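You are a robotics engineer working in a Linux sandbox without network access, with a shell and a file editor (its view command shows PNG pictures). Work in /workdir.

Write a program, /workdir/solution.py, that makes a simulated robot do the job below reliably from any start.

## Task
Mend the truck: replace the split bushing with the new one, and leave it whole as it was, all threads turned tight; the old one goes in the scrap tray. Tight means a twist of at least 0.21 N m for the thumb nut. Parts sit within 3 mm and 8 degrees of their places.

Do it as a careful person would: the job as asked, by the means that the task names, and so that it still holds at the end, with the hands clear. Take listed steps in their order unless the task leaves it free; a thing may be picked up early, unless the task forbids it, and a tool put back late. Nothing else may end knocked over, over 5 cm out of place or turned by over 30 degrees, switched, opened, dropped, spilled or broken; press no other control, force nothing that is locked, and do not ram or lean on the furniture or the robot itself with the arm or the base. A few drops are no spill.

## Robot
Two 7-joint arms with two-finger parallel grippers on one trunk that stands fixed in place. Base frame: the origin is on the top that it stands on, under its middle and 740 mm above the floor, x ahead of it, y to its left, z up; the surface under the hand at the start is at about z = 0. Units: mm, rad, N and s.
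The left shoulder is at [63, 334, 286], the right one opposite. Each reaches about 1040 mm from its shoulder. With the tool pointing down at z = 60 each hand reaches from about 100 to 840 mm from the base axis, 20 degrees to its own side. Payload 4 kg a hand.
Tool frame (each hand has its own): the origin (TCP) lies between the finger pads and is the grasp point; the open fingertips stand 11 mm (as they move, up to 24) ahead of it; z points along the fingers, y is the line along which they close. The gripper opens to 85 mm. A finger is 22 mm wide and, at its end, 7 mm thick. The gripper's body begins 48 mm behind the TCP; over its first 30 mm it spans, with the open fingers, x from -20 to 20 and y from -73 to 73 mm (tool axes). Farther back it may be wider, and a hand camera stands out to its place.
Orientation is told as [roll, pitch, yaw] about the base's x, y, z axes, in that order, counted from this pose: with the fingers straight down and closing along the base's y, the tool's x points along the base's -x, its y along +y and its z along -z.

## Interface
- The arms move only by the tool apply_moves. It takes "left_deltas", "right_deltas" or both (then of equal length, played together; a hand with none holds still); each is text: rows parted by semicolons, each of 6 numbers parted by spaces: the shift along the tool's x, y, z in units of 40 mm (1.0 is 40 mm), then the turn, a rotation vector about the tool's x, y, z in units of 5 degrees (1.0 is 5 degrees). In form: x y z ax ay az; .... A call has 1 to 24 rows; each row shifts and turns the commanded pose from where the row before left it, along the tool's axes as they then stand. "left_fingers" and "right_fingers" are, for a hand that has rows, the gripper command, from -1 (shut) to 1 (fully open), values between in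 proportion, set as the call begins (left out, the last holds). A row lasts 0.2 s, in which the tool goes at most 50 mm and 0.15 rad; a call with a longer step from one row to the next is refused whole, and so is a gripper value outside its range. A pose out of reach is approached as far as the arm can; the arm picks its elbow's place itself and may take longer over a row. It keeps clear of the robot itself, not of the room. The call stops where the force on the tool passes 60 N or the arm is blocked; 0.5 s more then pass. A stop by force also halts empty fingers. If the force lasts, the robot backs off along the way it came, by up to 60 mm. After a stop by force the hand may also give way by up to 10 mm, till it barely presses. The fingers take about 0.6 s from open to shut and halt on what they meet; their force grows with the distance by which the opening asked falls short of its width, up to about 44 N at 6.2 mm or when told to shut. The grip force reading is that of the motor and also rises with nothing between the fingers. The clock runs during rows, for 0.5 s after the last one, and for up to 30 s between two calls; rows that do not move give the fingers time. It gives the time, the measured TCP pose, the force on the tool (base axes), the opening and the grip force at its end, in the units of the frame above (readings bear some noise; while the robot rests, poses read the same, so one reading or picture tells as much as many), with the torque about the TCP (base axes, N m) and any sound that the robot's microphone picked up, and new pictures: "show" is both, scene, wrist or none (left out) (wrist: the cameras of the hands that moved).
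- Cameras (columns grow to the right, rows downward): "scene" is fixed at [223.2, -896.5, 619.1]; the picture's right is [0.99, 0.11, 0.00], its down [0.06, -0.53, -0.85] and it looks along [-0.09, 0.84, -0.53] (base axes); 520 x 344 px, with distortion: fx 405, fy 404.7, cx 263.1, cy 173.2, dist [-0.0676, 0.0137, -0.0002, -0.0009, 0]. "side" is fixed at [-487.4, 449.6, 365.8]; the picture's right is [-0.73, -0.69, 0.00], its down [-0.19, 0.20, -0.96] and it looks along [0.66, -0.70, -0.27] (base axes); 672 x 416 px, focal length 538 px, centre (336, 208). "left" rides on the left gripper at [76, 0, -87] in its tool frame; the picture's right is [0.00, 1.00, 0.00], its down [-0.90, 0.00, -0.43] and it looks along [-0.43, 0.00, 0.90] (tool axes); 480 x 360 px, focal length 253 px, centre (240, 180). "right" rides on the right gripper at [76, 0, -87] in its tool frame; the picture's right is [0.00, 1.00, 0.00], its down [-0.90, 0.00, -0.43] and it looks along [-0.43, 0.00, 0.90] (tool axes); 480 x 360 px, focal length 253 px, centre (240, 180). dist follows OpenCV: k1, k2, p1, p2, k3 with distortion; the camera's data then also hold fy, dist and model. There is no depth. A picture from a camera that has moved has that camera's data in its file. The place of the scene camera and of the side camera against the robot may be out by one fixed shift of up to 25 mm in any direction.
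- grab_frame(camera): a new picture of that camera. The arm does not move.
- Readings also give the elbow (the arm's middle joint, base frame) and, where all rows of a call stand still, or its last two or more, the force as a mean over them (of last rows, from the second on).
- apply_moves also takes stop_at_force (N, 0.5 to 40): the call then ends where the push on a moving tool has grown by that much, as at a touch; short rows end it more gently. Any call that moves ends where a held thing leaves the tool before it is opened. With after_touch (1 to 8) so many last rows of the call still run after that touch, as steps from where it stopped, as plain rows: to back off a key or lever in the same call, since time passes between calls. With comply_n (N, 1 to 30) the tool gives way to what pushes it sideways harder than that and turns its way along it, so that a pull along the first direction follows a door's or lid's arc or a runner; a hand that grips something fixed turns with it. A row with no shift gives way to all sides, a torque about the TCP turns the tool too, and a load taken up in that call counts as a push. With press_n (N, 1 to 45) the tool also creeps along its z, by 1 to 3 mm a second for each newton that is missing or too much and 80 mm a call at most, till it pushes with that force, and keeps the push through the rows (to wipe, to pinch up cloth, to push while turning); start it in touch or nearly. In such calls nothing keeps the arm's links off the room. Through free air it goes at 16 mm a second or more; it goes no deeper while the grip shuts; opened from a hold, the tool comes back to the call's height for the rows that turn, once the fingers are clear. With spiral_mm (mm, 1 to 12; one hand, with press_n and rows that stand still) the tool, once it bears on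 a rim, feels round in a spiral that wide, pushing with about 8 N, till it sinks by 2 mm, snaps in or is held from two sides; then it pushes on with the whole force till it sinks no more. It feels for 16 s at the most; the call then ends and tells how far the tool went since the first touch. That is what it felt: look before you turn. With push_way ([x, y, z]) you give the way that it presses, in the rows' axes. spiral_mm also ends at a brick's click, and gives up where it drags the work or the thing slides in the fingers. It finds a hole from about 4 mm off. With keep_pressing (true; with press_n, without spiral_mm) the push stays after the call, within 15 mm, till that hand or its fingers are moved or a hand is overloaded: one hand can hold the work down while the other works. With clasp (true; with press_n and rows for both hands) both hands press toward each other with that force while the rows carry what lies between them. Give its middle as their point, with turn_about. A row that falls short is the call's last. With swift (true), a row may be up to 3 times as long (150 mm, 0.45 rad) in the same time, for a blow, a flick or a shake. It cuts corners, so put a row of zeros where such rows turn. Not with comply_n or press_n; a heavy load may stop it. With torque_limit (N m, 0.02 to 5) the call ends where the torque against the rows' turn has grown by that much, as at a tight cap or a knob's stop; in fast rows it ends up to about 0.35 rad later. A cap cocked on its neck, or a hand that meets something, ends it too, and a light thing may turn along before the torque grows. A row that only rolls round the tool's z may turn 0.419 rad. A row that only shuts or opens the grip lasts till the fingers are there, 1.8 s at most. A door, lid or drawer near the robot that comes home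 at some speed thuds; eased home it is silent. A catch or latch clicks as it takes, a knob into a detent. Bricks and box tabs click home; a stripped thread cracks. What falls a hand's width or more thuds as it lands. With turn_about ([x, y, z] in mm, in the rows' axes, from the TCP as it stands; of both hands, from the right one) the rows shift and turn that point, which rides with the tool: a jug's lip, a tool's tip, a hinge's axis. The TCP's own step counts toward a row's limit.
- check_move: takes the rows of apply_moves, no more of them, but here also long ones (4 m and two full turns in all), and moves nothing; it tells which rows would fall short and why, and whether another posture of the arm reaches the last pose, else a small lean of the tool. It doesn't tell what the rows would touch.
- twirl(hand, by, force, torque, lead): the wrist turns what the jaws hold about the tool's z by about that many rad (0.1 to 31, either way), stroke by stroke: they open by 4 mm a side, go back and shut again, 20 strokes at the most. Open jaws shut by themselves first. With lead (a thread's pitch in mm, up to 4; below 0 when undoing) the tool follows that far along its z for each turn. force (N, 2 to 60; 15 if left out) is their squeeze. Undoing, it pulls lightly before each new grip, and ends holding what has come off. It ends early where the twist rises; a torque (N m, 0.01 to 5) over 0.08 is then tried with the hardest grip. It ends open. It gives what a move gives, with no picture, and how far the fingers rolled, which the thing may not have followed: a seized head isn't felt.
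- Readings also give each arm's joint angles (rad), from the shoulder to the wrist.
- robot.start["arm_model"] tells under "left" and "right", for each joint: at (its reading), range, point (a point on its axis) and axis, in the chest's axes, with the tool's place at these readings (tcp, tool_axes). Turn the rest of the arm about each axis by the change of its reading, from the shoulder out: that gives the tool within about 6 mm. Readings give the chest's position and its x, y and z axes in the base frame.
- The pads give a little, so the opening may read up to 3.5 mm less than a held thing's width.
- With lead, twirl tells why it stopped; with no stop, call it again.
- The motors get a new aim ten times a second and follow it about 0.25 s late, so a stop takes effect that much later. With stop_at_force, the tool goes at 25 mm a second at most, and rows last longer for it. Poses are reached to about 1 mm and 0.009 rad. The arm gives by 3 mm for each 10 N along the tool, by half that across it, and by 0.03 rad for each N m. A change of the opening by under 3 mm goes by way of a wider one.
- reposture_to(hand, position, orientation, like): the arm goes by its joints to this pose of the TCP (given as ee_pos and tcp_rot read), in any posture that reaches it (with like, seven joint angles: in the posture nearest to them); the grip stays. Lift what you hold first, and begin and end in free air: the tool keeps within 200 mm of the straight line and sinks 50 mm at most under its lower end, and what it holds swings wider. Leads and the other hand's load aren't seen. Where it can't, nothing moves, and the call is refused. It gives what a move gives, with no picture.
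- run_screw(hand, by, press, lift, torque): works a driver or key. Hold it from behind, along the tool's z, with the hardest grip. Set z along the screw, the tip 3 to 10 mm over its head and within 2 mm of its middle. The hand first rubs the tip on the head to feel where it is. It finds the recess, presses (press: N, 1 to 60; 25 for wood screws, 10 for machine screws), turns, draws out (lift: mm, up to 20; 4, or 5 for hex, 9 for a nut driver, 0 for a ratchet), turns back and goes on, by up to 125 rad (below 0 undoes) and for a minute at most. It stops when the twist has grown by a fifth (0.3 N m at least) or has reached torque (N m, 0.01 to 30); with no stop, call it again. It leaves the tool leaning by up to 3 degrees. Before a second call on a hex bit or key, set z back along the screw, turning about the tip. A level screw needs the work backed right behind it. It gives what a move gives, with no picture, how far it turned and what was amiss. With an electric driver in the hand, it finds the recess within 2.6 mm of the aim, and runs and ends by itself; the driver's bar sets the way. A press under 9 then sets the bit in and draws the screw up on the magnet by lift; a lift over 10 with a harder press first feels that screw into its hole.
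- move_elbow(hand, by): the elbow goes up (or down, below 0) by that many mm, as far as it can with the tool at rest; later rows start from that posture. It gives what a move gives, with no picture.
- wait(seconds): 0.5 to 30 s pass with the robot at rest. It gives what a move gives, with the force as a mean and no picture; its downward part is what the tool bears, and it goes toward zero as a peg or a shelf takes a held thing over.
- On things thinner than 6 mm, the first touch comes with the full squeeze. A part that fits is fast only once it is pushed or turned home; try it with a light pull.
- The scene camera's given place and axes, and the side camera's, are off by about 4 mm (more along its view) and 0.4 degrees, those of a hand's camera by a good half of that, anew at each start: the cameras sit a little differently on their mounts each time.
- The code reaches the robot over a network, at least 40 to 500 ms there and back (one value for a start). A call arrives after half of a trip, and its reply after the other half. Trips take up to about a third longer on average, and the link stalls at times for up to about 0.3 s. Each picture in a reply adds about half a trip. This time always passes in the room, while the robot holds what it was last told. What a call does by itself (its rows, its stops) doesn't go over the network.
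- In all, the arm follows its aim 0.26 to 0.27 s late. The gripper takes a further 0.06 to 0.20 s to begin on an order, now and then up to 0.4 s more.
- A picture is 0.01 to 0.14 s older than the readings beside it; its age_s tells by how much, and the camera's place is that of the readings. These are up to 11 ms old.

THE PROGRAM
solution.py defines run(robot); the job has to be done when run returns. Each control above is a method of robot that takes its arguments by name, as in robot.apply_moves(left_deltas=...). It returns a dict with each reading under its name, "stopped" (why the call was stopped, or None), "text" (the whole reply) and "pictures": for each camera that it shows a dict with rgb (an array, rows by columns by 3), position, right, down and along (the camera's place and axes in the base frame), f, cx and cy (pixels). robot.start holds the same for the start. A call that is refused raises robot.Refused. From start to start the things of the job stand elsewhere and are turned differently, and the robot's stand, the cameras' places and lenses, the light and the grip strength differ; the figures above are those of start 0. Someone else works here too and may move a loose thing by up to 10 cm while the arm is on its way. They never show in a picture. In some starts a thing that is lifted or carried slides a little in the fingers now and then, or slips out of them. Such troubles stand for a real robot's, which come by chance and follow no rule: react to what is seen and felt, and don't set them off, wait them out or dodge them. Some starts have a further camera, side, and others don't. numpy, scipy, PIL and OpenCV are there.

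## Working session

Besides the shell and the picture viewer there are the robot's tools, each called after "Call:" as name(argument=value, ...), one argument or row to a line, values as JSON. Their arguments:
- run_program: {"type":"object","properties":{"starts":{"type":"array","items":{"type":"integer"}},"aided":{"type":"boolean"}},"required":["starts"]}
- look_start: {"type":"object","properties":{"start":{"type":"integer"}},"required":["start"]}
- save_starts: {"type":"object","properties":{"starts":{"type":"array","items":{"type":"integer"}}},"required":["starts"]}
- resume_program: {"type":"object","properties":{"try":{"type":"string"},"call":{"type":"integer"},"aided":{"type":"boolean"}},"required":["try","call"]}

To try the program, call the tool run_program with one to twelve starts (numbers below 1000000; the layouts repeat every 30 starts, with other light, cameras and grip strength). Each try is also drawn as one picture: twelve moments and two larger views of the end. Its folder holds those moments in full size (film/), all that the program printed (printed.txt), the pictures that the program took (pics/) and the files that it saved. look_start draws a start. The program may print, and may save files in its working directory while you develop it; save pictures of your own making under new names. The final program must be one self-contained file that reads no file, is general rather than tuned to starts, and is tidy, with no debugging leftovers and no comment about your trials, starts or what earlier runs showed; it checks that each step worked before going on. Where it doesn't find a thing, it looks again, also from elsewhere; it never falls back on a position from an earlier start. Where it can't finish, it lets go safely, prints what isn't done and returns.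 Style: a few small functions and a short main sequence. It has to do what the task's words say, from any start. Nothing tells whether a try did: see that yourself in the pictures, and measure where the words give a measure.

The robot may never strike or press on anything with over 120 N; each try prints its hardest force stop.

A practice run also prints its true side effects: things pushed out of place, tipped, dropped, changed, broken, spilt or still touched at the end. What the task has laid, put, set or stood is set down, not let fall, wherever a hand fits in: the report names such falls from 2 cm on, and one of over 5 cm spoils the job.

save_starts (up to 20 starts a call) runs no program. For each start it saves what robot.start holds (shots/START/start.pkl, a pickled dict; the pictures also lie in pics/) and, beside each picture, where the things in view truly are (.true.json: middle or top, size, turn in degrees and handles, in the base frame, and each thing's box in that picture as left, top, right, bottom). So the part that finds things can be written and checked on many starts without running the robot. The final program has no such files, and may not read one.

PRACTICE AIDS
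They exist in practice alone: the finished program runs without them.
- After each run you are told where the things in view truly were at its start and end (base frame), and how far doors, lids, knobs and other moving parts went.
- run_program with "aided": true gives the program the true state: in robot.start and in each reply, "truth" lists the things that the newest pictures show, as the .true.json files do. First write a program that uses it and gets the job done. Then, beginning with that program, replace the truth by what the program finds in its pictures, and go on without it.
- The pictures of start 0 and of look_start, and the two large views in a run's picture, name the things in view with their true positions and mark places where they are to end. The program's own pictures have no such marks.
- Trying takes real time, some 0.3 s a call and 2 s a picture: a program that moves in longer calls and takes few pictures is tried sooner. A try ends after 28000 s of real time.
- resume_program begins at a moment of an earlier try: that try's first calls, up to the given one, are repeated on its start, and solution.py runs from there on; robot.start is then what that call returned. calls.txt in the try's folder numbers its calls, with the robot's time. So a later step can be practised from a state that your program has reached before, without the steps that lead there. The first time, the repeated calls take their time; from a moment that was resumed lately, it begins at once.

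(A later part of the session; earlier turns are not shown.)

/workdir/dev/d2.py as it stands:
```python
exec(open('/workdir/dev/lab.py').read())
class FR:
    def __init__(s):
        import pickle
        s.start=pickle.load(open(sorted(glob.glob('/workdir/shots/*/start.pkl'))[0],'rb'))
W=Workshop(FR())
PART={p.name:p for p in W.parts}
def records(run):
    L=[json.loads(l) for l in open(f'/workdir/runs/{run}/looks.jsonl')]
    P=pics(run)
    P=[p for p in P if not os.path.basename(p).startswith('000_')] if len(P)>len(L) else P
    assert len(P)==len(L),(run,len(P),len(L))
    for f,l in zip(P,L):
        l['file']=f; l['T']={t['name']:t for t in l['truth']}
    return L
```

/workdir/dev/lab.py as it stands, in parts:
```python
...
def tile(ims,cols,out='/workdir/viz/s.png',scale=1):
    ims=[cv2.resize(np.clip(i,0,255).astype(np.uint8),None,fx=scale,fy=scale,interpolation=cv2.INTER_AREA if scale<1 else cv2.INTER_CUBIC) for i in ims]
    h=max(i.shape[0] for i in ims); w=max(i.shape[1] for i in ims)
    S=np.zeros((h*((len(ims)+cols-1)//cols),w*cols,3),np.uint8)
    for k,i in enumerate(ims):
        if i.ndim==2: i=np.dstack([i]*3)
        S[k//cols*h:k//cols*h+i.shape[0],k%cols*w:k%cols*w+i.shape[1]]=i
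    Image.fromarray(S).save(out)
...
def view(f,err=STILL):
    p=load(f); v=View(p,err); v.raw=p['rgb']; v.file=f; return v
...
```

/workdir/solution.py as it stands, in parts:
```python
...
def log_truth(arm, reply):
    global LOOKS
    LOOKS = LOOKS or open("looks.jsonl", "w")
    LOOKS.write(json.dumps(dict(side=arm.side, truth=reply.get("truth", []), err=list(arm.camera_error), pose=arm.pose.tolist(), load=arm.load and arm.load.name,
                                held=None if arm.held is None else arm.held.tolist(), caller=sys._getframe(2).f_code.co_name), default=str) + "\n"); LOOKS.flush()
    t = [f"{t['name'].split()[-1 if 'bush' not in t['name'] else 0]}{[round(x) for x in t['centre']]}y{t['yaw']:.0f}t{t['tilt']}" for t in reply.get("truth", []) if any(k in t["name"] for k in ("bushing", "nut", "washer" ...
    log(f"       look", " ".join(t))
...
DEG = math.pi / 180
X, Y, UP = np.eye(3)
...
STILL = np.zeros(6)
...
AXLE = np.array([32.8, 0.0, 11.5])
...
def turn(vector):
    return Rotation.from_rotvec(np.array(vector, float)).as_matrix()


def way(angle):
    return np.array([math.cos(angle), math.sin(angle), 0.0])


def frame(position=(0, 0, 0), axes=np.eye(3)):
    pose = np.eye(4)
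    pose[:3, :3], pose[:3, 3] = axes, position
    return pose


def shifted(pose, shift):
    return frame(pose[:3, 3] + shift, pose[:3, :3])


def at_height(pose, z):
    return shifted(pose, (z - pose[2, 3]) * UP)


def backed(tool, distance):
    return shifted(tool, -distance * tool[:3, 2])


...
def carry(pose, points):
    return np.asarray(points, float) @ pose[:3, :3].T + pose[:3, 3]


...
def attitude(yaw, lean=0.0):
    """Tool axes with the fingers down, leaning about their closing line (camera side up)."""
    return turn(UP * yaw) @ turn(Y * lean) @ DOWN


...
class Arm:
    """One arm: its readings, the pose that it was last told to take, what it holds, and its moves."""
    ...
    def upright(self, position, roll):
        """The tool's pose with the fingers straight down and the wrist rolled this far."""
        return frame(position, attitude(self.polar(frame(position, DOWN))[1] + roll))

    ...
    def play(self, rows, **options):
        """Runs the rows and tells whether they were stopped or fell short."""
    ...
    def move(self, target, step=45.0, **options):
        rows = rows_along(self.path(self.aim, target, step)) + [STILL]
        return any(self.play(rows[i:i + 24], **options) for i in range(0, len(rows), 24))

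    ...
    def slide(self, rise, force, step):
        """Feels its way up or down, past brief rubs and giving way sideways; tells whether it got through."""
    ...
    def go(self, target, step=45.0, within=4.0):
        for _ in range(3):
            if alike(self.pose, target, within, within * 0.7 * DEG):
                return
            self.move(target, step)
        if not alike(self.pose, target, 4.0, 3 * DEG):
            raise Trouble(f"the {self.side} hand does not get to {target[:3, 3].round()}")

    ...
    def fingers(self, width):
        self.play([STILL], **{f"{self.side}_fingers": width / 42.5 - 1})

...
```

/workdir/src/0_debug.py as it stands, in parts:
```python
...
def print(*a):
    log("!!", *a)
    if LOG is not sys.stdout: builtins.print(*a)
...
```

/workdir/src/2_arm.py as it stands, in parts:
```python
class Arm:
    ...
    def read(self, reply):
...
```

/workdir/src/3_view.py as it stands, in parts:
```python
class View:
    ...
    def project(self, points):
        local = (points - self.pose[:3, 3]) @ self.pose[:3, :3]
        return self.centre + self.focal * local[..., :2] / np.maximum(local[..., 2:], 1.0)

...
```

View /workdir/runs/028_start142/film.png

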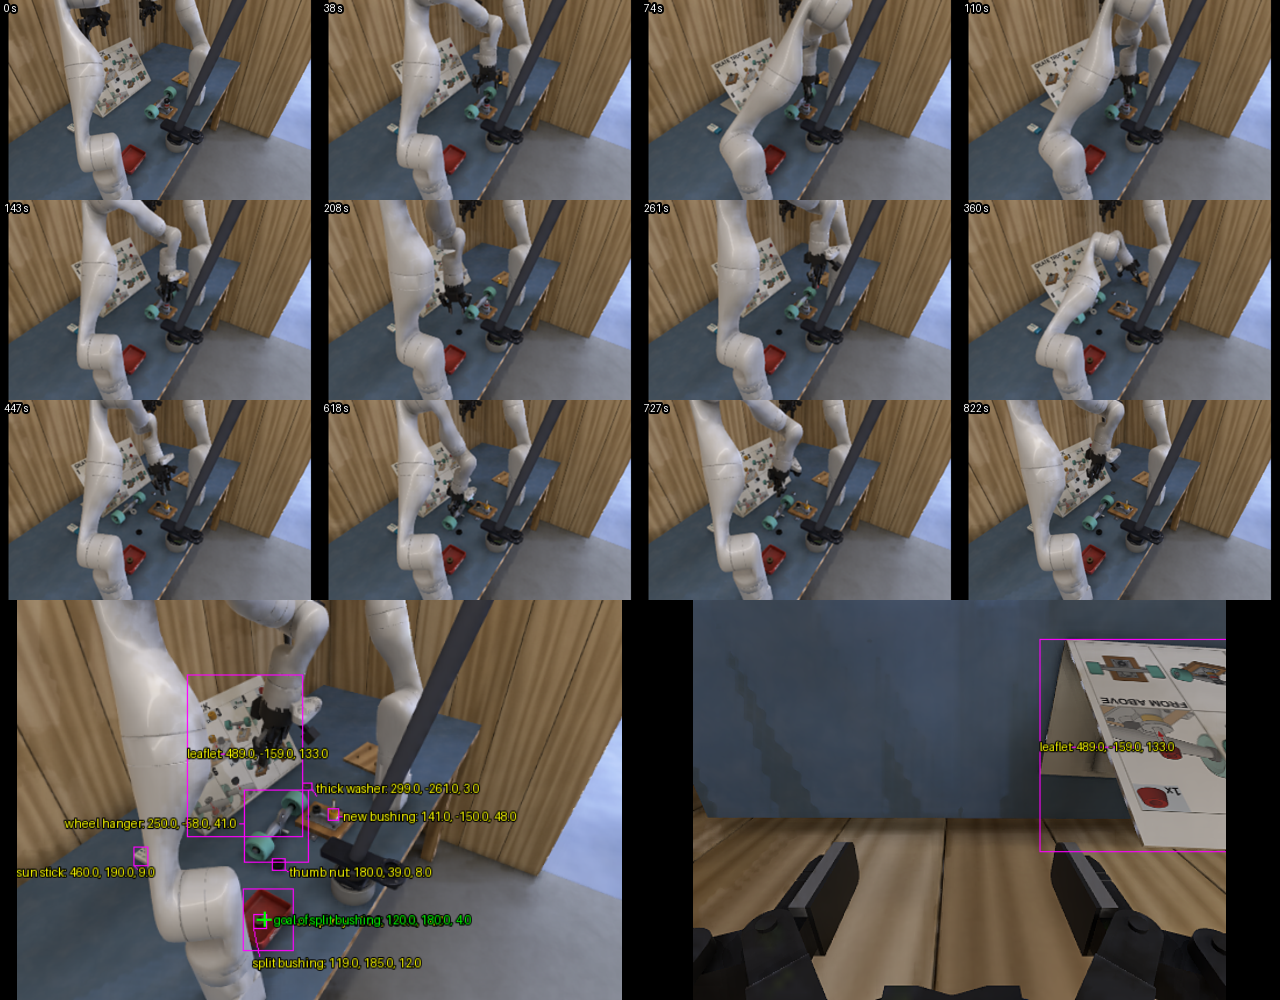

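```bash
cd /workdir && cat > dev/t27.py <<'E'
exec(open('/workdir/dev/d2.py').read())
L=records('028_start142')
idx=[i for i,l in enumerate(L) if l['T'].get('wheel hanger',{}).get('tilt',0)>80][:5]
ims=[]
for i in [idx[0]-1]+idx:
    v=view(L[i]['file'],np.array(L[i]['err'])); c=v.project(np.array(L[i]['T']['wheel hanger']['centre'])).astype(int)
    r=75 if L[i]['caller']=='orbit' else 110
    im=cv2.getRectSubPix(v.raw,(2*r,2*r),tuple(map(float,c))); ims.append(cv2.resize(im,(420,420),interpolation=cv2.INTER_CUBIC)*1.4)
print(idx,L[idx[0]]['T']['wheel hanger'])
tile(ims,3)
E
python3 dev/t27.py; grep -n "46[0-9]\.[0-9]" runs/028_start142/calls.txt | cut -c1-120
```

```text
[27, 28, 29, 30, 31] {'name': 'wheel hanger', 'centre': [250.0, -58.0, 41.0], 'size': [222.0, 83.0, 66.0], 'yaw': -84.0, 'tilt': 86, 'foot_top_z': [-2.0, 85.0]}
261:261 460.3 s apply_moves
262:262 460.5 s check_move
263:263 461.8 s apply_moves
264:264 462.9 s apply_moves
265:265 464.4 s apply_moves
266:266 464.7 s check_move
267:267 466.2 s apply_moves
268:268 467.7 s apply_moves
269:269 467.9 s grab_frame
270:270 468.2 s check_move
```

View /workdir/viz/s.png

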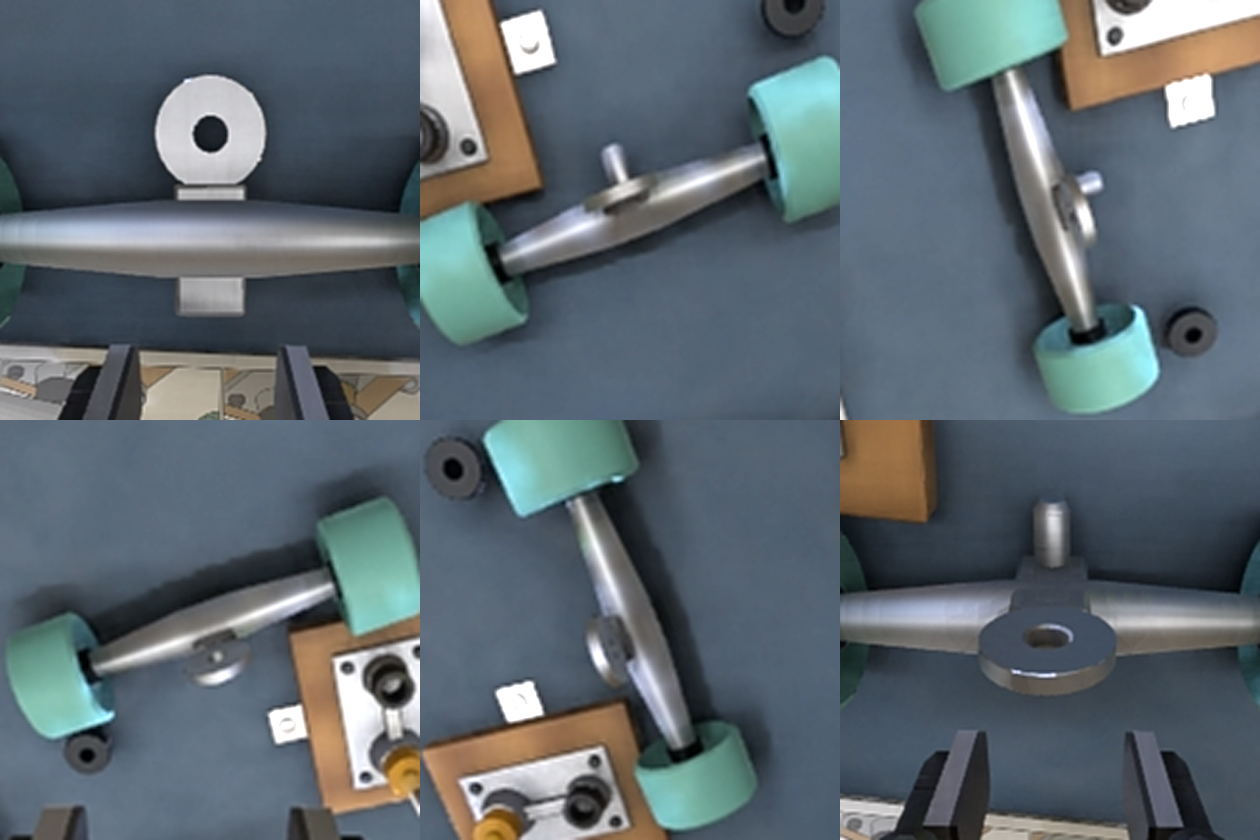

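```bash
cd /workdir && cat > dev/x5.py <<'E'


def run(robot):
    arm = Arm(robot, "left")
    def tell(tag):
        r = robot.grab_frame(camera="left")
        t = [t for t in r["truth"] if t["name"] == "wheel hanger"]
        print(tag, arm.position, arm.width, arm.force, t and (t[0]["centre"], t[0]["yaw"], t[0]["tilt"]))
    yaw = 6.4 * DEG
    pose = frame((250, -58, 0), turn(UP * yaw)) @ frame(32.5 * UP, turn(Y * 86 * DEG)) @ frame(-AXLE)
    ring = carry(pose, 3 * UP)
    def tool(place, lean):
        return backed(frame(place, attitude(yaw, lean * DEG)), 10)
    arm.fingers(52)
    arm.go(tool(ring + 70 * UP, 0)); tell("hover")
    arm.go(tool(ring, 0), 10, within=1); arm.fingers(25); tell("gripped")
    high = ring + (40, 0, 25)
    arm.go(tool(ring + 25 * UP, 0), 10); arm.go(tool(high, 0), 10); tell("lifted")
    for lean in (20, 40, 0, -20, -40):
        arm.go(tool(high, lean), 10); tell(f"lean {lean}")
    for w in (30, 31.5, 33):
        arm.fingers(w); arm.play([STILL] * 3); tell(f"loosened {w}")
E
cat src/*.py dev/x5.py > solution.py
```

```text
(no output)
```

Call:
resume_program(
  try="028_start142",
  call=265,
  aided=true,
)

```text
start 142: the program ran to its end; ended at 496 s after 29 calls; force stops 0; side effects: truck hanger is still touched; picture: runs/029_start142/film.png
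truly, at the start (base frame, mm): new bushing middle [211.0, -436.0, 18.0], turned 8.0 degrees; wheel hanger middle [164.0, -150.0, 67.0], turned -90.0 degrees; cone bushing middle [140.0, -150.0, 67.0], turned -90.0 degrees; thick washer middle [140.0, -150.0, 76.0], turned -90.0 degrees; thumb nut middle [140.0, -150.0, 87.0], turned -90.0 degrees; truck scrap top [120.0, 180.0, 4.0], turned -90.0 degrees; leaflet middle [489.0, -159.0, 133.0], turned -93.0 degrees; peg board middle [196.0, -502.0, 11.0], turned -99.0 degrees
truly, at the end (base frame, mm): new bushing middle [141.0, -150.0, 48.0], turned 30.0 degrees; wheel hanger middle [288.0, -58.0, 65.0], turned -83.0 degrees; cone bushing middle [260.0, 141.0, 6.0], turned -59.0 degrees; thick washer middle [299.0, -261.0, 3.0], turned -179.0 degrees; thumb nut middle [180.0, 39.0, 8.0], turned 50.0 degrees; split bushing middle [119.0, 185.0, 12.0], turned 40.0 degrees; truck scrap top [120.0, 180.0, 4.0], turned -90.0 degrees; leaflet middle [489.0, -159.0, 133.0], turned -93.0 degrees; scrap tray middle [120.0, 180.0, 14.0], turned -90.0 degrees; sun stick middle [460.0, 190.0, 9.0], turned -179.0 degrees
hover [240.6 -57.3 142.6] 52.4 [0.3 0.3 0. ] ([250.0, -58.0, 41.0], -84.0, 86)
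gripped [238.8 -58.7  75.3] 35.3 [-0.8  1.6 -0.2] ([250.0, -57.0, 41.0], -84.0, 86)
lifted [278.4 -58.5  98.4] 35.3 [-0.1 -0.2 -4.5] ([289.0, -57.0, 65.0], -84.0, 86)
lean 20 [281.4 -59.7  99.5] 35.3 [-0.1 -0.4 -4.3] ([280.0, -60.0, 64.0], -84.0, 106)
lean 40 [285.1 -58.1  97.3] 35.3 [ 0.1 -0.2 -5. ] ([272.0, -59.0, 64.0], -83.0, 126)
lean 0 [279.4 -59.9 100.7] 35.3 [-0.5  0.3 -4.1] ([290.0, -58.0, 67.0], -84.0, 86)
lean -20 [274.8 -59.8  98.2] 35.3 [ 0.4  0.  -3.9] ([295.0, -57.0, 69.0], -83.0, 71)
lean -40 [272.8 -60.1  97.6] 35.3 [ 0.3 -0.3 -3.2] ([300.0, -57.0, 74.0], -83.0, 58)
loosened 30 [273.6 -59.6  97.3] 35.3 [ 1.1  0.3 -4.3] ([290.0, -57.0, 66.0], -83.0, 88)
loosened 31.5 [273.  -60.   97.2] 35.3 [-0.2  0.6 -3.2] ([289.0, -58.0, 65.0], -83.0, 88)
loosened 33 [273.2 -60.   97.1] 35.3 [-0.7  0.2 -4.8] ([288.0, -58.0, 65.0], -83.0, 91)
```

```bash
cd /workdir && cat > dev/x5.py <<'E'


def run(robot):
    arm = Arm(robot, "left")
    def tell(tag):
        r = robot.grab_frame(camera="left"); log_truth(arm, r)
        t = [t for t in r["truth"] if t["name"] == "wheel hanger"]
        print(tag, arm.position, arm.width, arm.force, t and (t[0]["centre"], t[0]["yaw"], t[0]["tilt"]))
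        return t and t[0]
    def orbit(c):
        for roll in (45, 135, 225, 315):
            arm.go(at_height(arm.aim, 170)); arm.go(arm.upright(np.r_[c[:2], 170], roll * DEG)); t = tell("orbit")
        return t
    yaw = 6.4 * DEG
    pose = frame((250, -58, 0), turn(UP * yaw)) @ frame(32.5 * UP, turn(Y * 86 * DEG)) @ frame(-AXLE)
    ring = carry(pose, 3 * UP)
    def tool(place, lean=0):
        return backed(frame(place, attitude(yaw, lean * DEG)), 10)
    def lay(sign, end=-40):
        arm.slide(-40, 3, 4); tell("stands"); start = arm.aim
        for dx, dz in ((-32, -3), (-60, -16), (-78, end)):
            arm.move(shifted(start, sign * dx * way(yaw) + dz * UP), 8); tell(f"drawn {dx}")
        arm.fingers(52); arm.move(shifted(arm.aim, 60 * UP)); return tell("laid")
    arm.fingers(52)
    arm.go(tool(ring + 70 * UP, 0))
    arm.go(tool(ring, 0), 10, within=1); arm.fingers(26)
    arm.go(tool(ring + 25 * UP, 0), 10); arm.go(tool(ring + (0, 10, 25)), 10); arm.fingers(32); tell("lifted")
    t = lay(-1, -25); t = orbit(t["centre"])
    yaw = (t["yaw"] + 90) * DEG; yaw = (yaw + 90 * DEG) % math.pi - 90 * DEG
    pose = frame(t["centre"], turn(UP * yaw) @ turn(Y * (360 - t["tilt"]) * DEG)) @ frame((-24, 0, -11.5))
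    ring = carry(pose, 3 * UP); print("ring", ring)
    arm.go(at_height(tool(ring), 170)); arm.go(tool(ring + 70 * UP)); tell("hover")
    arm.go(tool(ring), 10, within=1); arm.fingers(26); tell("gripped")
    arm.go(tool(ring + 25 * UP), 10); tell("lifted 25"); arm.go(tool(np.r_[ring[:2], 95]), 10); tell("lifted"); arm.fingers(32); arm.play([STILL] * 3); tell("loosened")
    t = lay(1); orbit(t["centre"])
E
cat src/*.py dev/x5.py > solution.py
```

```text
(no output)
```

Call:
resume_program(
  try="028_start142",
  call=265,
  aided=true,
)

```text
start 142: the program ran to its end; ended at 553 s after 68 calls; force stops 0; side effects: none; picture: runs/030_start142/film.png
truly, at the start (base frame, mm): new bushing middle [211.0, -436.0, 18.0], turned 8.0 degrees; wheel hanger middle [164.0, -150.0, 67.0], turned -90.0 degrees; cone bushing middle [140.0, -150.0, 67.0], turned -90.0 degrees; thick washer middle [140.0, -150.0, 76.0], turned -90.0 degrees; thumb nut middle [140.0, -150.0, 87.0], turned -90.0 degrees; truck scrap top [120.0, 180.0, 4.0], turned -90.0 degrees; leaflet middle [489.0, -159.0, 133.0], turned -93.0 degrees; peg board middle [196.0, -502.0, 11.0], turned -99.0 degrees
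truly, at the end (base frame, mm): new bushing middle [141.0, -150.0, 48.0], turned 30.0 degrees; wheel hanger middle [259.0, -50.0, 31.0], turned -84.0 degrees; cone bushing middle [260.0, 141.0, 6.0], turned -59.0 degrees; thick washer middle [299.0, -261.0, 3.0], turned -179.0 degrees; thumb nut middle [180.0, 39.0, 8.0], turned 50.0 degrees; split bushing middle [119.0, 185.0, 12.0], turned 40.0 degrees; truck scrap top [120.0, 180.0, 4.0], turned -90.0 degrees; leaflet middle [489.0, -159.0, 133.0], turned -93.0 degrees; scrap tray middle [120.0, 180.0, 14.0], turned -90.0 degrees; sun stick middle [460.0, 190.0, 9.0], turned -179.0 degrees
lifted [238.2 -49.   98.4] 35.6 [ 0.1 -0.1 -4.4] ([248.0, -48.0, 65.0], -84.0, 89)
stands [239.  -50.   74.6] 35.6 [-0.5  0.5 -1.4] ([249.0, -49.0, 41.0], -83.0, 88)
drawn -32 [271.7 -45.6  74.5] 35.6 [0.1 1.9 3.3] ([269.0, -46.0, 40.0], -83.0, 116)
drawn -60 [300.8 -44.5  64.4] 35.6 [ 1.6 -0.4  5. ] ([287.0, -46.0, 37.0], -83.0, 147)
drawn -78 [318.3 -41.7  53. ] 35.6 [ 2.2 -1.4  3.5] ([299.0, -44.0, 34.0], -83.0, 168)
laid [316.8 -39.4 108.5] 52.4 [-0.6  0.2 -0.5] ([300.0, -43.0, 34.0], -83.0, 171)
orbit [299.5 -42.9 169.7] 52.4 [0.6 0.  0.4] ([300.0, -43.0, 34.0], -83.0, 171)
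orbit [299.2 -43.5 171.2] 52.4 [-0.7 -0.1  0.4] ([300.0, -43.0, 34.0], -83.0, 171)
orbit [300.  -43.5 171.4] 52.4 [0.8 0.5 0.4] ([300.0, -43.0, 34.0], -83.0, 171)
orbit [299.7 -43.6 170.7] 52.4 [ 0.4  0.2 -0.2] ([300.0, -43.0, 34.0], -83.0, 171)
ring [324.85 -39.95  38.64]
hover [323.5 -39.9 120. ] 52.4 [ 0.1  0.  -0.2] ([300.0, -43.0, 34.0], -83.0, 171)
gripped [324.3 -39.6  49.1] 35.3 [-0.7  0.7 -1.5] ([300.0, -43.0, 34.0], -83.0, 171)
lifted 25 [324.8 -39.2  74.1] 35.3 [-0.2  0.7 -4.7] ([309.0, -41.0, 49.0], -84.0, 142)
lifted [325.5 -39.8 105.6] 35.3 [ 0.5  0.5 -5.3] ([310.0, -41.0, 81.0], -84.0, 142)
loosened [325.4 -39.3 105.3] 35.3 [ 0.1  0.1 -4.6] ([325.0, -38.0, 75.0], -85.0, 106)
stands [324.9 -40.3  71. ] 35.3 [-0.5 -0.3 -1.3] ([324.0, -41.0, 41.0], -84.0, 107)
drawn -32 [293.5 -44.3  68.8] 35.3 [ 0.7 -0.3  2.1] ([302.0, -43.0, 41.0], -84.0, 86)
drawn -60 [269.3 -48.7  66.2] 35.3 [ 3.6  2.  18.1] ([283.0, -47.0, 41.0], -84.0, 72)
drawn -78 [248.2 -48.5  31.7] 35.1 [ 0.3  0.5 -0.4] ([274.0, -47.0, 42.0], -85.0, 21)
laid [246.5 -50.8  91.6] 51.8 [ 0.3 -0.3 -0.5] ([259.0, -50.0, 31.0], -84.0, 8)
orbit [258.8 -49.8 169.4] 51.8 [-1.1 -0.3  0.4] ([259.0, -50.0, 31.0], -84.0, 9)
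orbit [258.4 -49.8 170.1] 51.8 [ 0.  -0.2  0.6] ([259.0, -50.0, 31.0], -84.0, 9)
orbit [259.1 -49.7 169.6] 51.8 [-0.3 -0.2  0.1] ([259.0, -50.0, 31.0], -84.0, 9)
orbit [258.9 -49.7 169.7] 51.8 [ 1.2 -0.4  1.1] ([259.0, -50.0, 31.0], -84.0, 9)
```

```bash
cd /workdir && ls && wc -l src/*.py && cat dev/build.sh && cp -r src src_028 2>/dev/null; ls runs | tail -8
```

```text
dev
log.txt
pics
runs
shots
solution.py
src
src_018
src_020
src_022
src_025
src_027
start0
viz
   34 src/0_debug.py
  130 src/1_geo.py
  190 src/2_arm.py
  112 src/3_view.py
  104 src/4_fit.py
  276 src/5_things.py
  572 src/6_job.py
 1418 total
#!/bin/bash
# build.sh [final]
cd /workdir
if [ "$1" = final ]; then cat src/[1-9]*.py | grep -v '#DEBUG' | python3 -c "
import re,sys
s=sys.stdin.read()
s=re.sub(r'\n\n\n+(    def )',r'\n\n\1',s)
sys.stdout.write(s)" > solution.py; else cat src/*.py > solution.py; fi
python3 -c "import ast;ast.parse(open('solution.py').read())" && wc -l solution.py
028_start114
028_start128
028_start136
028_start139
028_start142
028_start98
029_start142
030_start142
```

```bash
cd /workdir && cat src/0_debug.py src/1_geo.py src/2_arm.py
```

```text
import builtins, json, sys, warnings
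warnings.filterwarnings("ignore", "Gimbal")
import numpy as np
np.set_printoptions(suppress=True, precision=2, linewidth=250)
LOG = sys.stdout if "dev/" in sys.argv[0] else open("log.txt", "w")
LOOKS = None
def log(*a):
    builtins.print(" ".join(map(str, a)).replace("np.float32", "").replace("np.float64", "").replace("array", ""), file=LOG, flush=True)
def print(*a):
    log("!!", *a)
    if LOG is not sys.stdout: builtins.print(*a)
def log_move(a, n):
    r = a.reply
    extra = [l[:130] for l in r["text"].split("\n") if l and not l.startswith(("left_", "right_", "chest", "time", "left joints allow", "right joints allow", "truth"))]
    yaw, tilt = yaw_and_tilt(a.pose[:3, :3])
    f = sys._getframe(2); names = []
    while f and len(names) < 2 and f.f_code.co_name != "run":
        if f.f_code.co_name not in ("<genexpr>", "move", "play", "go", "<lambda>", "feel"): names.append(f.f_code.co_name)
        f = f.f_back
    log(f"{r['time']:6.1f} {'<'.join(names):20s} {a.side[0]}{n:3d} {a.position} e{(a.position - a.aim[:3, 3]).round(1)} y{yaw / DEG:.1f} t{np.linalg.norm(tilt) / DEG:.1f} F{a.force.round(1)} Tz{a.torque[2]} w{a.width} sw{a.swivel() / DEG:.0f} j{[round(x / DEG) for x in a.joints]}", in_hand(a), extra or "")
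def show(p):
    return None if p is None else f"{p[:3, 3].round(1)} {Rotation.from_matrix(p[:3, :3]).as_euler('xyz', True).round(1)}"
def log_truth(arm, reply):
    global LOOKS
    LOOKS = LOOKS or open("looks.jsonl", "w")
    LOOKS.write(json.dumps(dict(side=arm.side, truth=reply.get("truth", []), err=list(arm.camera_error), pose=arm.pose.tolist(), load=arm.load and arm.load.name,
                                held=None if arm.held is None else arm.held.tolist(), caller=sys._getframe(2).f_code.co_name), default=str) + "\n"); LOOKS.flush()
    t = [f"{t['name'].split()[-1 if 'bush' not in t['name'] else 0]}{[round(x) for x in t['centre']]}y{t['yaw']:.0f}t{t['tilt']}" for t in reply.get("truth", []) if any(k in t["name"] for k in ("bushing", "nut", "washer", "hanger"))]
    log(f"       look", " ".join(t))
def in_hand(a):
    for t in a.reply.get("truth", []):
        if a.load and t["name"] == a.load.name:
            return f"H{carry(inv(a.pose), t['centre']).round(1)}t{t['tilt']}"
    return ""
"""Replaces the split bushing of a skateboard truck and builds the truck up again.

Poses are 4x4 matrices in the base frame (mm, rad). Things are found in the hand cameras'
pictures, by fitting their edges.
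"""
import contextlib
import itertools
import math

import cv2
import numpy as np
from numpy.linalg import inv, norm
from scipy import ndimage
from scipy.signal import fftconvolve
from scipy.spatial.transform import Rotation

TAU = 2 * math.pi
DEG = math.pi / 180
X, Y, UP = np.eye(3)
DOWN = np.diag([-1.0, 1.0, -1.0])
STILL = np.zeros(6)

# The robot: link lengths, the shut fingertips' lead, and points on the hand's hull (tool frame).
WRIST, UPPER_ARM, FOREARM, TIPS = 310.0, 421.0, 314.0, 23.9
HAND = np.array([(x, side * y, z) for side in (-1, 1) for xs, y, z in (
    ((-11, 11), 26, 22), ((-15, 15), 50, -12), ((-25, 0, 25), 73, -50), ((60, 100), 45, -75), ((100,), 10, -75),
    *((xs, y, z) for z in range(-310, -100, 40) for xs, y in (((-50, 50), 10), ((-30, 30), 40)))) for x in xs])

# The truck: heights on the kingpin, its thread, and the axle as seen from the hanger's ring.
PIN_TOP, THREAD_TOP, PITCH, HOLE = 94.6, 88.0, 1.5, 4.85
AXLE = np.array([32.8, 0.0, 11.5])
TIGHT = 0.33

# How far an arm may come into the room that is kept round the other one.
CROWDED = 25.0

# The wrist's roll at the two ends of a stroke on the nut.
WOUND, UNWOUND = 300 * DEG, 60 * DEG

# How far from a guessed outline an edge is sought (pixels), round by round.
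NEAR = (5, 4, 3, 2.5, 2, 1.5, 1.5)
FAR = (14, 14, 10, 10, 7) + NEAR


class Failure(Exception):
    """The job cannot go on."""


class Trouble(Failure):
    """A step did not work and may be tried again."""


class Lost(Failure):
    """A thing is nowhere to be seen."""


def turn(vector):
    return Rotation.from_rotvec(np.array(vector, float)).as_matrix()


def way(angle):
    return np.array([math.cos(angle), math.sin(angle), 0.0])


def frame(position=(0, 0, 0), axes=np.eye(3)):
    pose = np.eye(4)
    pose[:3, :3], pose[:3, 3] = axes, position
    return pose


def shifted(pose, shift):
    return frame(pose[:3, 3] + shift, pose[:3, :3])


def at_height(pose, z):
    return shifted(pose, (z - pose[2, 3]) * UP)


def backed(tool, distance):
    return shifted(tool, -distance * tool[:3, 2])


def spun(pose, angle):
    return pose @ frame(axes=turn(UP * angle))


def spins(angles):
    return [spun(np.eye(4), angle) for angle in angles]


def carry(pose, points):
    return np.asarray(points, float) @ pose[:3, :3].T + pose[:3, 3]


def step_of(row):
    return frame(row[:3], turn(row[3:]))


def row_between(start, end):
    step = inv(start) @ end
    return np.r_[step[:3, 3], Rotation.from_matrix(step[:3, :3]).as_rotvec()]


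def rows_along(poses):
    return [row_between(start, end) for start, end in zip(poses, poses[1:])]


def alike(pose, other, distance, angle):
    row = row_between(pose, other)
    return norm(row[:3]) < distance and norm(row[3:]) < angle


def attitude(yaw, lean=0.0):
    """Tool axes with the fingers down, leaning about their closing line (camera side up)."""
    return turn(UP * yaw) @ turn(Y * lean) @ DOWN


def yaw_and_tilt(axes):
    hinge = np.cross(-UP, axes[:, 2])
    tilt = hinge / max(norm(hinge), 1e-9) * math.atan2(norm(hinge), -axes[2, 2])
    level = turn(-tilt) @ axes
    return math.atan2(-level[1, 0], -level[0, 0]), tilt


def arm_pitches(radius, height):
    """How far upper arm and forearm point above the level, for a wrist at this place from the shoulder."""
    span, pitch = math.hypot(radius, height), math.atan2(height, radius)
    upper, fore = (math.acos(np.clip((a**2 + span**2 - b**2) / (2 * a * span), -1, 1))
                   for a, b in ((UPPER_ARM, FOREARM), (FOREARM, UPPER_ARM)))
    return pitch + upper, pitch - fore


class Arm:
    """One arm: its readings, the pose that it was last told to take, what it holds, and its moves."""

    def __init__(self, robot, side):
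        self.robot, self.side = robot, side
        self.shoulder = np.array([60.0, 330.0 if side == "left" else -330.0, 286.0])
        self.camera_error = STILL
        self.load = self.held = None
        self.read(robot.start)
        self.aim = self.pose
        self.home = at_height(self.pose, max(self.position[2], 350))
        self.tucked = self.from_polar(np.r_[270, self.polar(self.home)[1:]])

    def read(self, reply):
        def value(name):
            return np.array(reply[f"{self.side}_{name}"], float)
        self.reply = reply
        self.position, self.width, self.elbow = value("ee_pos"), float(value("width")), value("elbow")
        self.pose = frame(self.position, Rotation.from_euler("xyz", value("tcp_rot")).as_matrix() @ DOWN)
        self.joints, self.force = value("joint angles"), value("ft_force")
        self.torque = value("torque")  #DEBUG

    def load_height(self):
        return (self.pose @ self.held)[2, 3]

    def look(self):
        reply = self.robot.grab_frame(camera=self.side)
        log_truth(self, reply)  #DEBUG
        return View(reply["pictures"][self.side], self.camera_error)

    def polar(self, pose):
        """The wrist's place about the shoulder (radius, bearing, height), the hand's roll and its tilt."""
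        wrist = pose[:3, 3] - WRIST * pose[:3, 2] - self.shoulder
        bearing = math.atan2(wrist[1], wrist[0])
        yaw, tilt = yaw_and_tilt(pose[:3, :3])
        return np.r_[math.hypot(*wrist[:2]), bearing, wrist[2], (yaw - bearing) % TAU, tilt]

    def from_polar(self, p):
        axes = turn(p[4:]) @ attitude(p[1] + p[3])
        return frame(self.shoulder + p[0] * way(p[1]) + p[2] * UP + WRIST * axes[:, 2], axes)

    def upright(self, position, roll):
        """The tool's pose with the fingers straight down and the wrist rolled this far."""
        return frame(position, attitude(self.polar(frame(position, DOWN))[1] + roll))

    def reaches(self, pose):
        radius, bearing, height, roll = self.polar(pose)[:4]
        span = math.hypot(radius, height)
        if not (252 < span < 715 and radius > 150 and 28 * DEG < roll < 332 * DEG and abs(bearing) < 2.4):
            return False
        pitch = arm_pitches(radius, height)[1]
        return (math.cos(pitch) * way(bearing) + math.sin(pitch) * UP) @ pose[:3, 2] > math.cos(1.95)

    def raised(self, pose, z):
        """The pose lifted to this height, or as near to it as the arm gets."""
        return next((at_height(pose, h) for h in np.arange(z, pose[2, 3], -15) if self.reaches(at_height(pose, h))), pose)

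    def path(self, start, end, step=45.0):
        """Poses from start to end, round the shoulder and within the wrist's range."""
        a, b = self.polar(start), self.polar(end)
        count = max(1, math.ceil(norm(end[:3, 3] - start[:3, 3]) / step))
        while True:
            poses = [self.from_polar(a + (b - a) * i / count) for i in range(count + 1)]
            rows = np.array(rows_along(poses))
            excess = max(norm(rows[:, :3], axis=1).max() / step, norm(rows[:, 3:], axis=1).max() / 0.145)
            if excess < 1.001:
                return poses
            count = math.ceil(count * excess)

    def deltas(self, rows):
        unit = np.repeat([40.0, 5 * DEG], 3)
        return {f"{self.side}_deltas": "; ".join(" ".join(f"{v:.6f}" for v in row / unit) for row in rows)}

    def bones(self, pose):
        """Points along the arm's links, with the tool at this pose and the elbow up."""
        radius, bearing, height = self.polar(pose)[:3]
        pitch = arm_pitches(radius, height)[0]
        elbow = self.shoulder + UPPER_ARM * (math.cos(pitch) * way(bearing) + math.sin(pitch) * UP)
        joints = np.array([self.shoulder, elbow, backed(pose, WRIST)[:3, 3], pose[:3, 3]])
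        return np.linspace(joints[:-1], joints[1:], 9).reshape(-1, 3)

    def crowding(self, pose, other):
        """By how much this arm, with its tool at that pose, comes nearer to the other one than is comfortable."""
        hands = min(norm((backed(pose, back) - other.pose)[:2, 3]) for back in (0, WRIST))
        links = norm(self.bones(pose)[:, None] - other.bones(other.pose), axis=2).min()
        return max(215 - hands, 150 - links, 0)

    def can_follow(self, waypoints, other):
        poses = [self.aim]
        for waypoint in waypoints:
            leg = self.path(poses[-1], waypoint)[1:]
            if any(self.crowding(pose, other) > CROWDED for pose in leg):
                return False
            poses += leg[::-math.ceil(len(leg) * len(waypoints) / 24)][::-1]
        text = self.robot.check_move(**self.deltas(rows_along(poses)))["text"]
        log("       check", show(waypoints[-1]), text.split("\n")[-1][:160])  #DEBUG
        return "fall short" not in text

    def play(self, rows, **options):
        """Runs the rows and tells whether they were stopped or fell short."""
        self.read(self.robot.apply_moves(**self.deltas(rows), **options))
        for row in rows:
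            self.aim = self.aim @ step_of(row)
        stopped = bool(self.reply["stopped"]) or "as far as the arm can" in self.reply["text"]
        log_move(self, len(rows))  #DEBUG
        if stopped:
            self.aim = self.pose
        elif np.any(rows) and norm(self.force[:2]) < 2 and -6 < self.force[2] < 2:
            self.aim = self.aim @ step_of(0.3 * row_between(self.aim, self.pose))
        if self.load and (self.width < self.load.width - 7 or "left the tool" in self.reply["text"]):
            part = self.load
            self.release(part)
            raise Trouble(f"the {part.name} has slipped out of the fingers")
        return stopped

    def move(self, target, step=45.0, **options):
        rows = rows_along(self.path(self.aim, target, step)) + [STILL]
        return any(self.play(rows[i:i + 24], **options) for i in range(0, len(rows), 24))

    def feel(self, target, force, step=4.0):
        """Moves slowly towards the target and tells whether a touch ended that."""
        return self.move(target, step, stop_at_force=force)

    def slide(self, rise, force, step):
        """Feels its way up or down, past brief rubs and giving way sideways; tells whether it got through."""
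        goal = self.aim[2, 3] + rise
        for _ in range(8):
            before = self.position[2]
            if not self.feel(at_height(shifted(self.aim, np.clip(0.3 * self.force, -1, 1)), goal), force, step):
                return True
            if abs(self.position[2] - before) < 1.5:
                break
        return False

    def wiggle(self, radius, press):
        """Circles once or twice while bearing down, and tells how far the tool has sunk by that."""
        before = self.position[2]
        shifts = [radius * min(i / 5, 1, 10 - i / 2) * way(i * TAU / 8) - press * min(i / 8, 1) * UP for i in range(21)]
        poses = [shifted(self.aim, shift) for shift in shifts]
        self.play(rows_along(poses) + [STILL] * 3)
        return before - self.position[2]

    def go(self, target, step=45.0, within=4.0):
        for _ in range(3):
            if alike(self.pose, target, within, within * 0.7 * DEG):
                return
            self.move(target, step)
        if not alike(self.pose, target, 4.0, 3 * DEG):
            raise Trouble(f"the {self.side} hand does not get to {target[:3, 3].round()}")

    def roll(self, angle, **options):
        """Turns the tool about its z; a positive angle winds a nut on."""
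        count = max(1, math.ceil(abs(angle) / 0.25))
        return self.play([np.r_[0, 0, 0, 0, 0, angle / count]] * count, **options)

    def fingers(self, width):
        self.play([STILL], **{f"{self.side}_fingers": width / 42.5 - 1})

    def shut_on(self, part):
        """Squeezes the part fully, but leaves too wide a gap to catch the kingpin if the part is gone."""
        self.fingers(part.width - 9)
        return abs(self.width - part.width) < 2.2

    def release(self, part):
        """Opens the fingers and draws them clear of the part."""
        if self.load:
            part.pose, self.load = self.pose @ self.held, None
        part.handled = True
        self.fingers(part.opening)
        self.move(part.clear(self.aim, 60), 20)

    def swivel(self):  #DEBUG
        line = self.position - WRIST * self.pose[:3, 2] - self.shoulder  #DEBUG
        aside, elbow = np.cross(UP, line) / norm(line[:2]), self.elbow - self.shoulder  #DEBUG
        return math.atan2(elbow @ aside, elbow @ np.cross(line / norm(line), aside))  #DEBUG

    def settle(self):
        """Brings the elbow back over the line from shoulder to wrist, where it has drifted aside."""
        if abs(self.joints[2]) < 0.6:
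            return
        radius, bearing, height, roll = self.polar(self.aim)[:4]
        upper, fore = arm_pitches(radius, height)
        mirror = -1 if self.side == "left" else 1
        like = [mirror * bearing, math.pi / 2 - upper, 0, upper - fore, 0, math.pi / 2 + fore, mirror * (roll - math.pi)]
        angles = Rotation.from_matrix(self.aim[:3, :3] @ DOWN).as_euler("xyz")
        with contextlib.suppress(self.robot.Refused):
            self.read(self.robot.reposture_to(hand=self.side, position=self.aim[:3, 3].tolist(), orientation=angles.tolist(), like=like))
            log_move(self, 0)  #DEBUG
```

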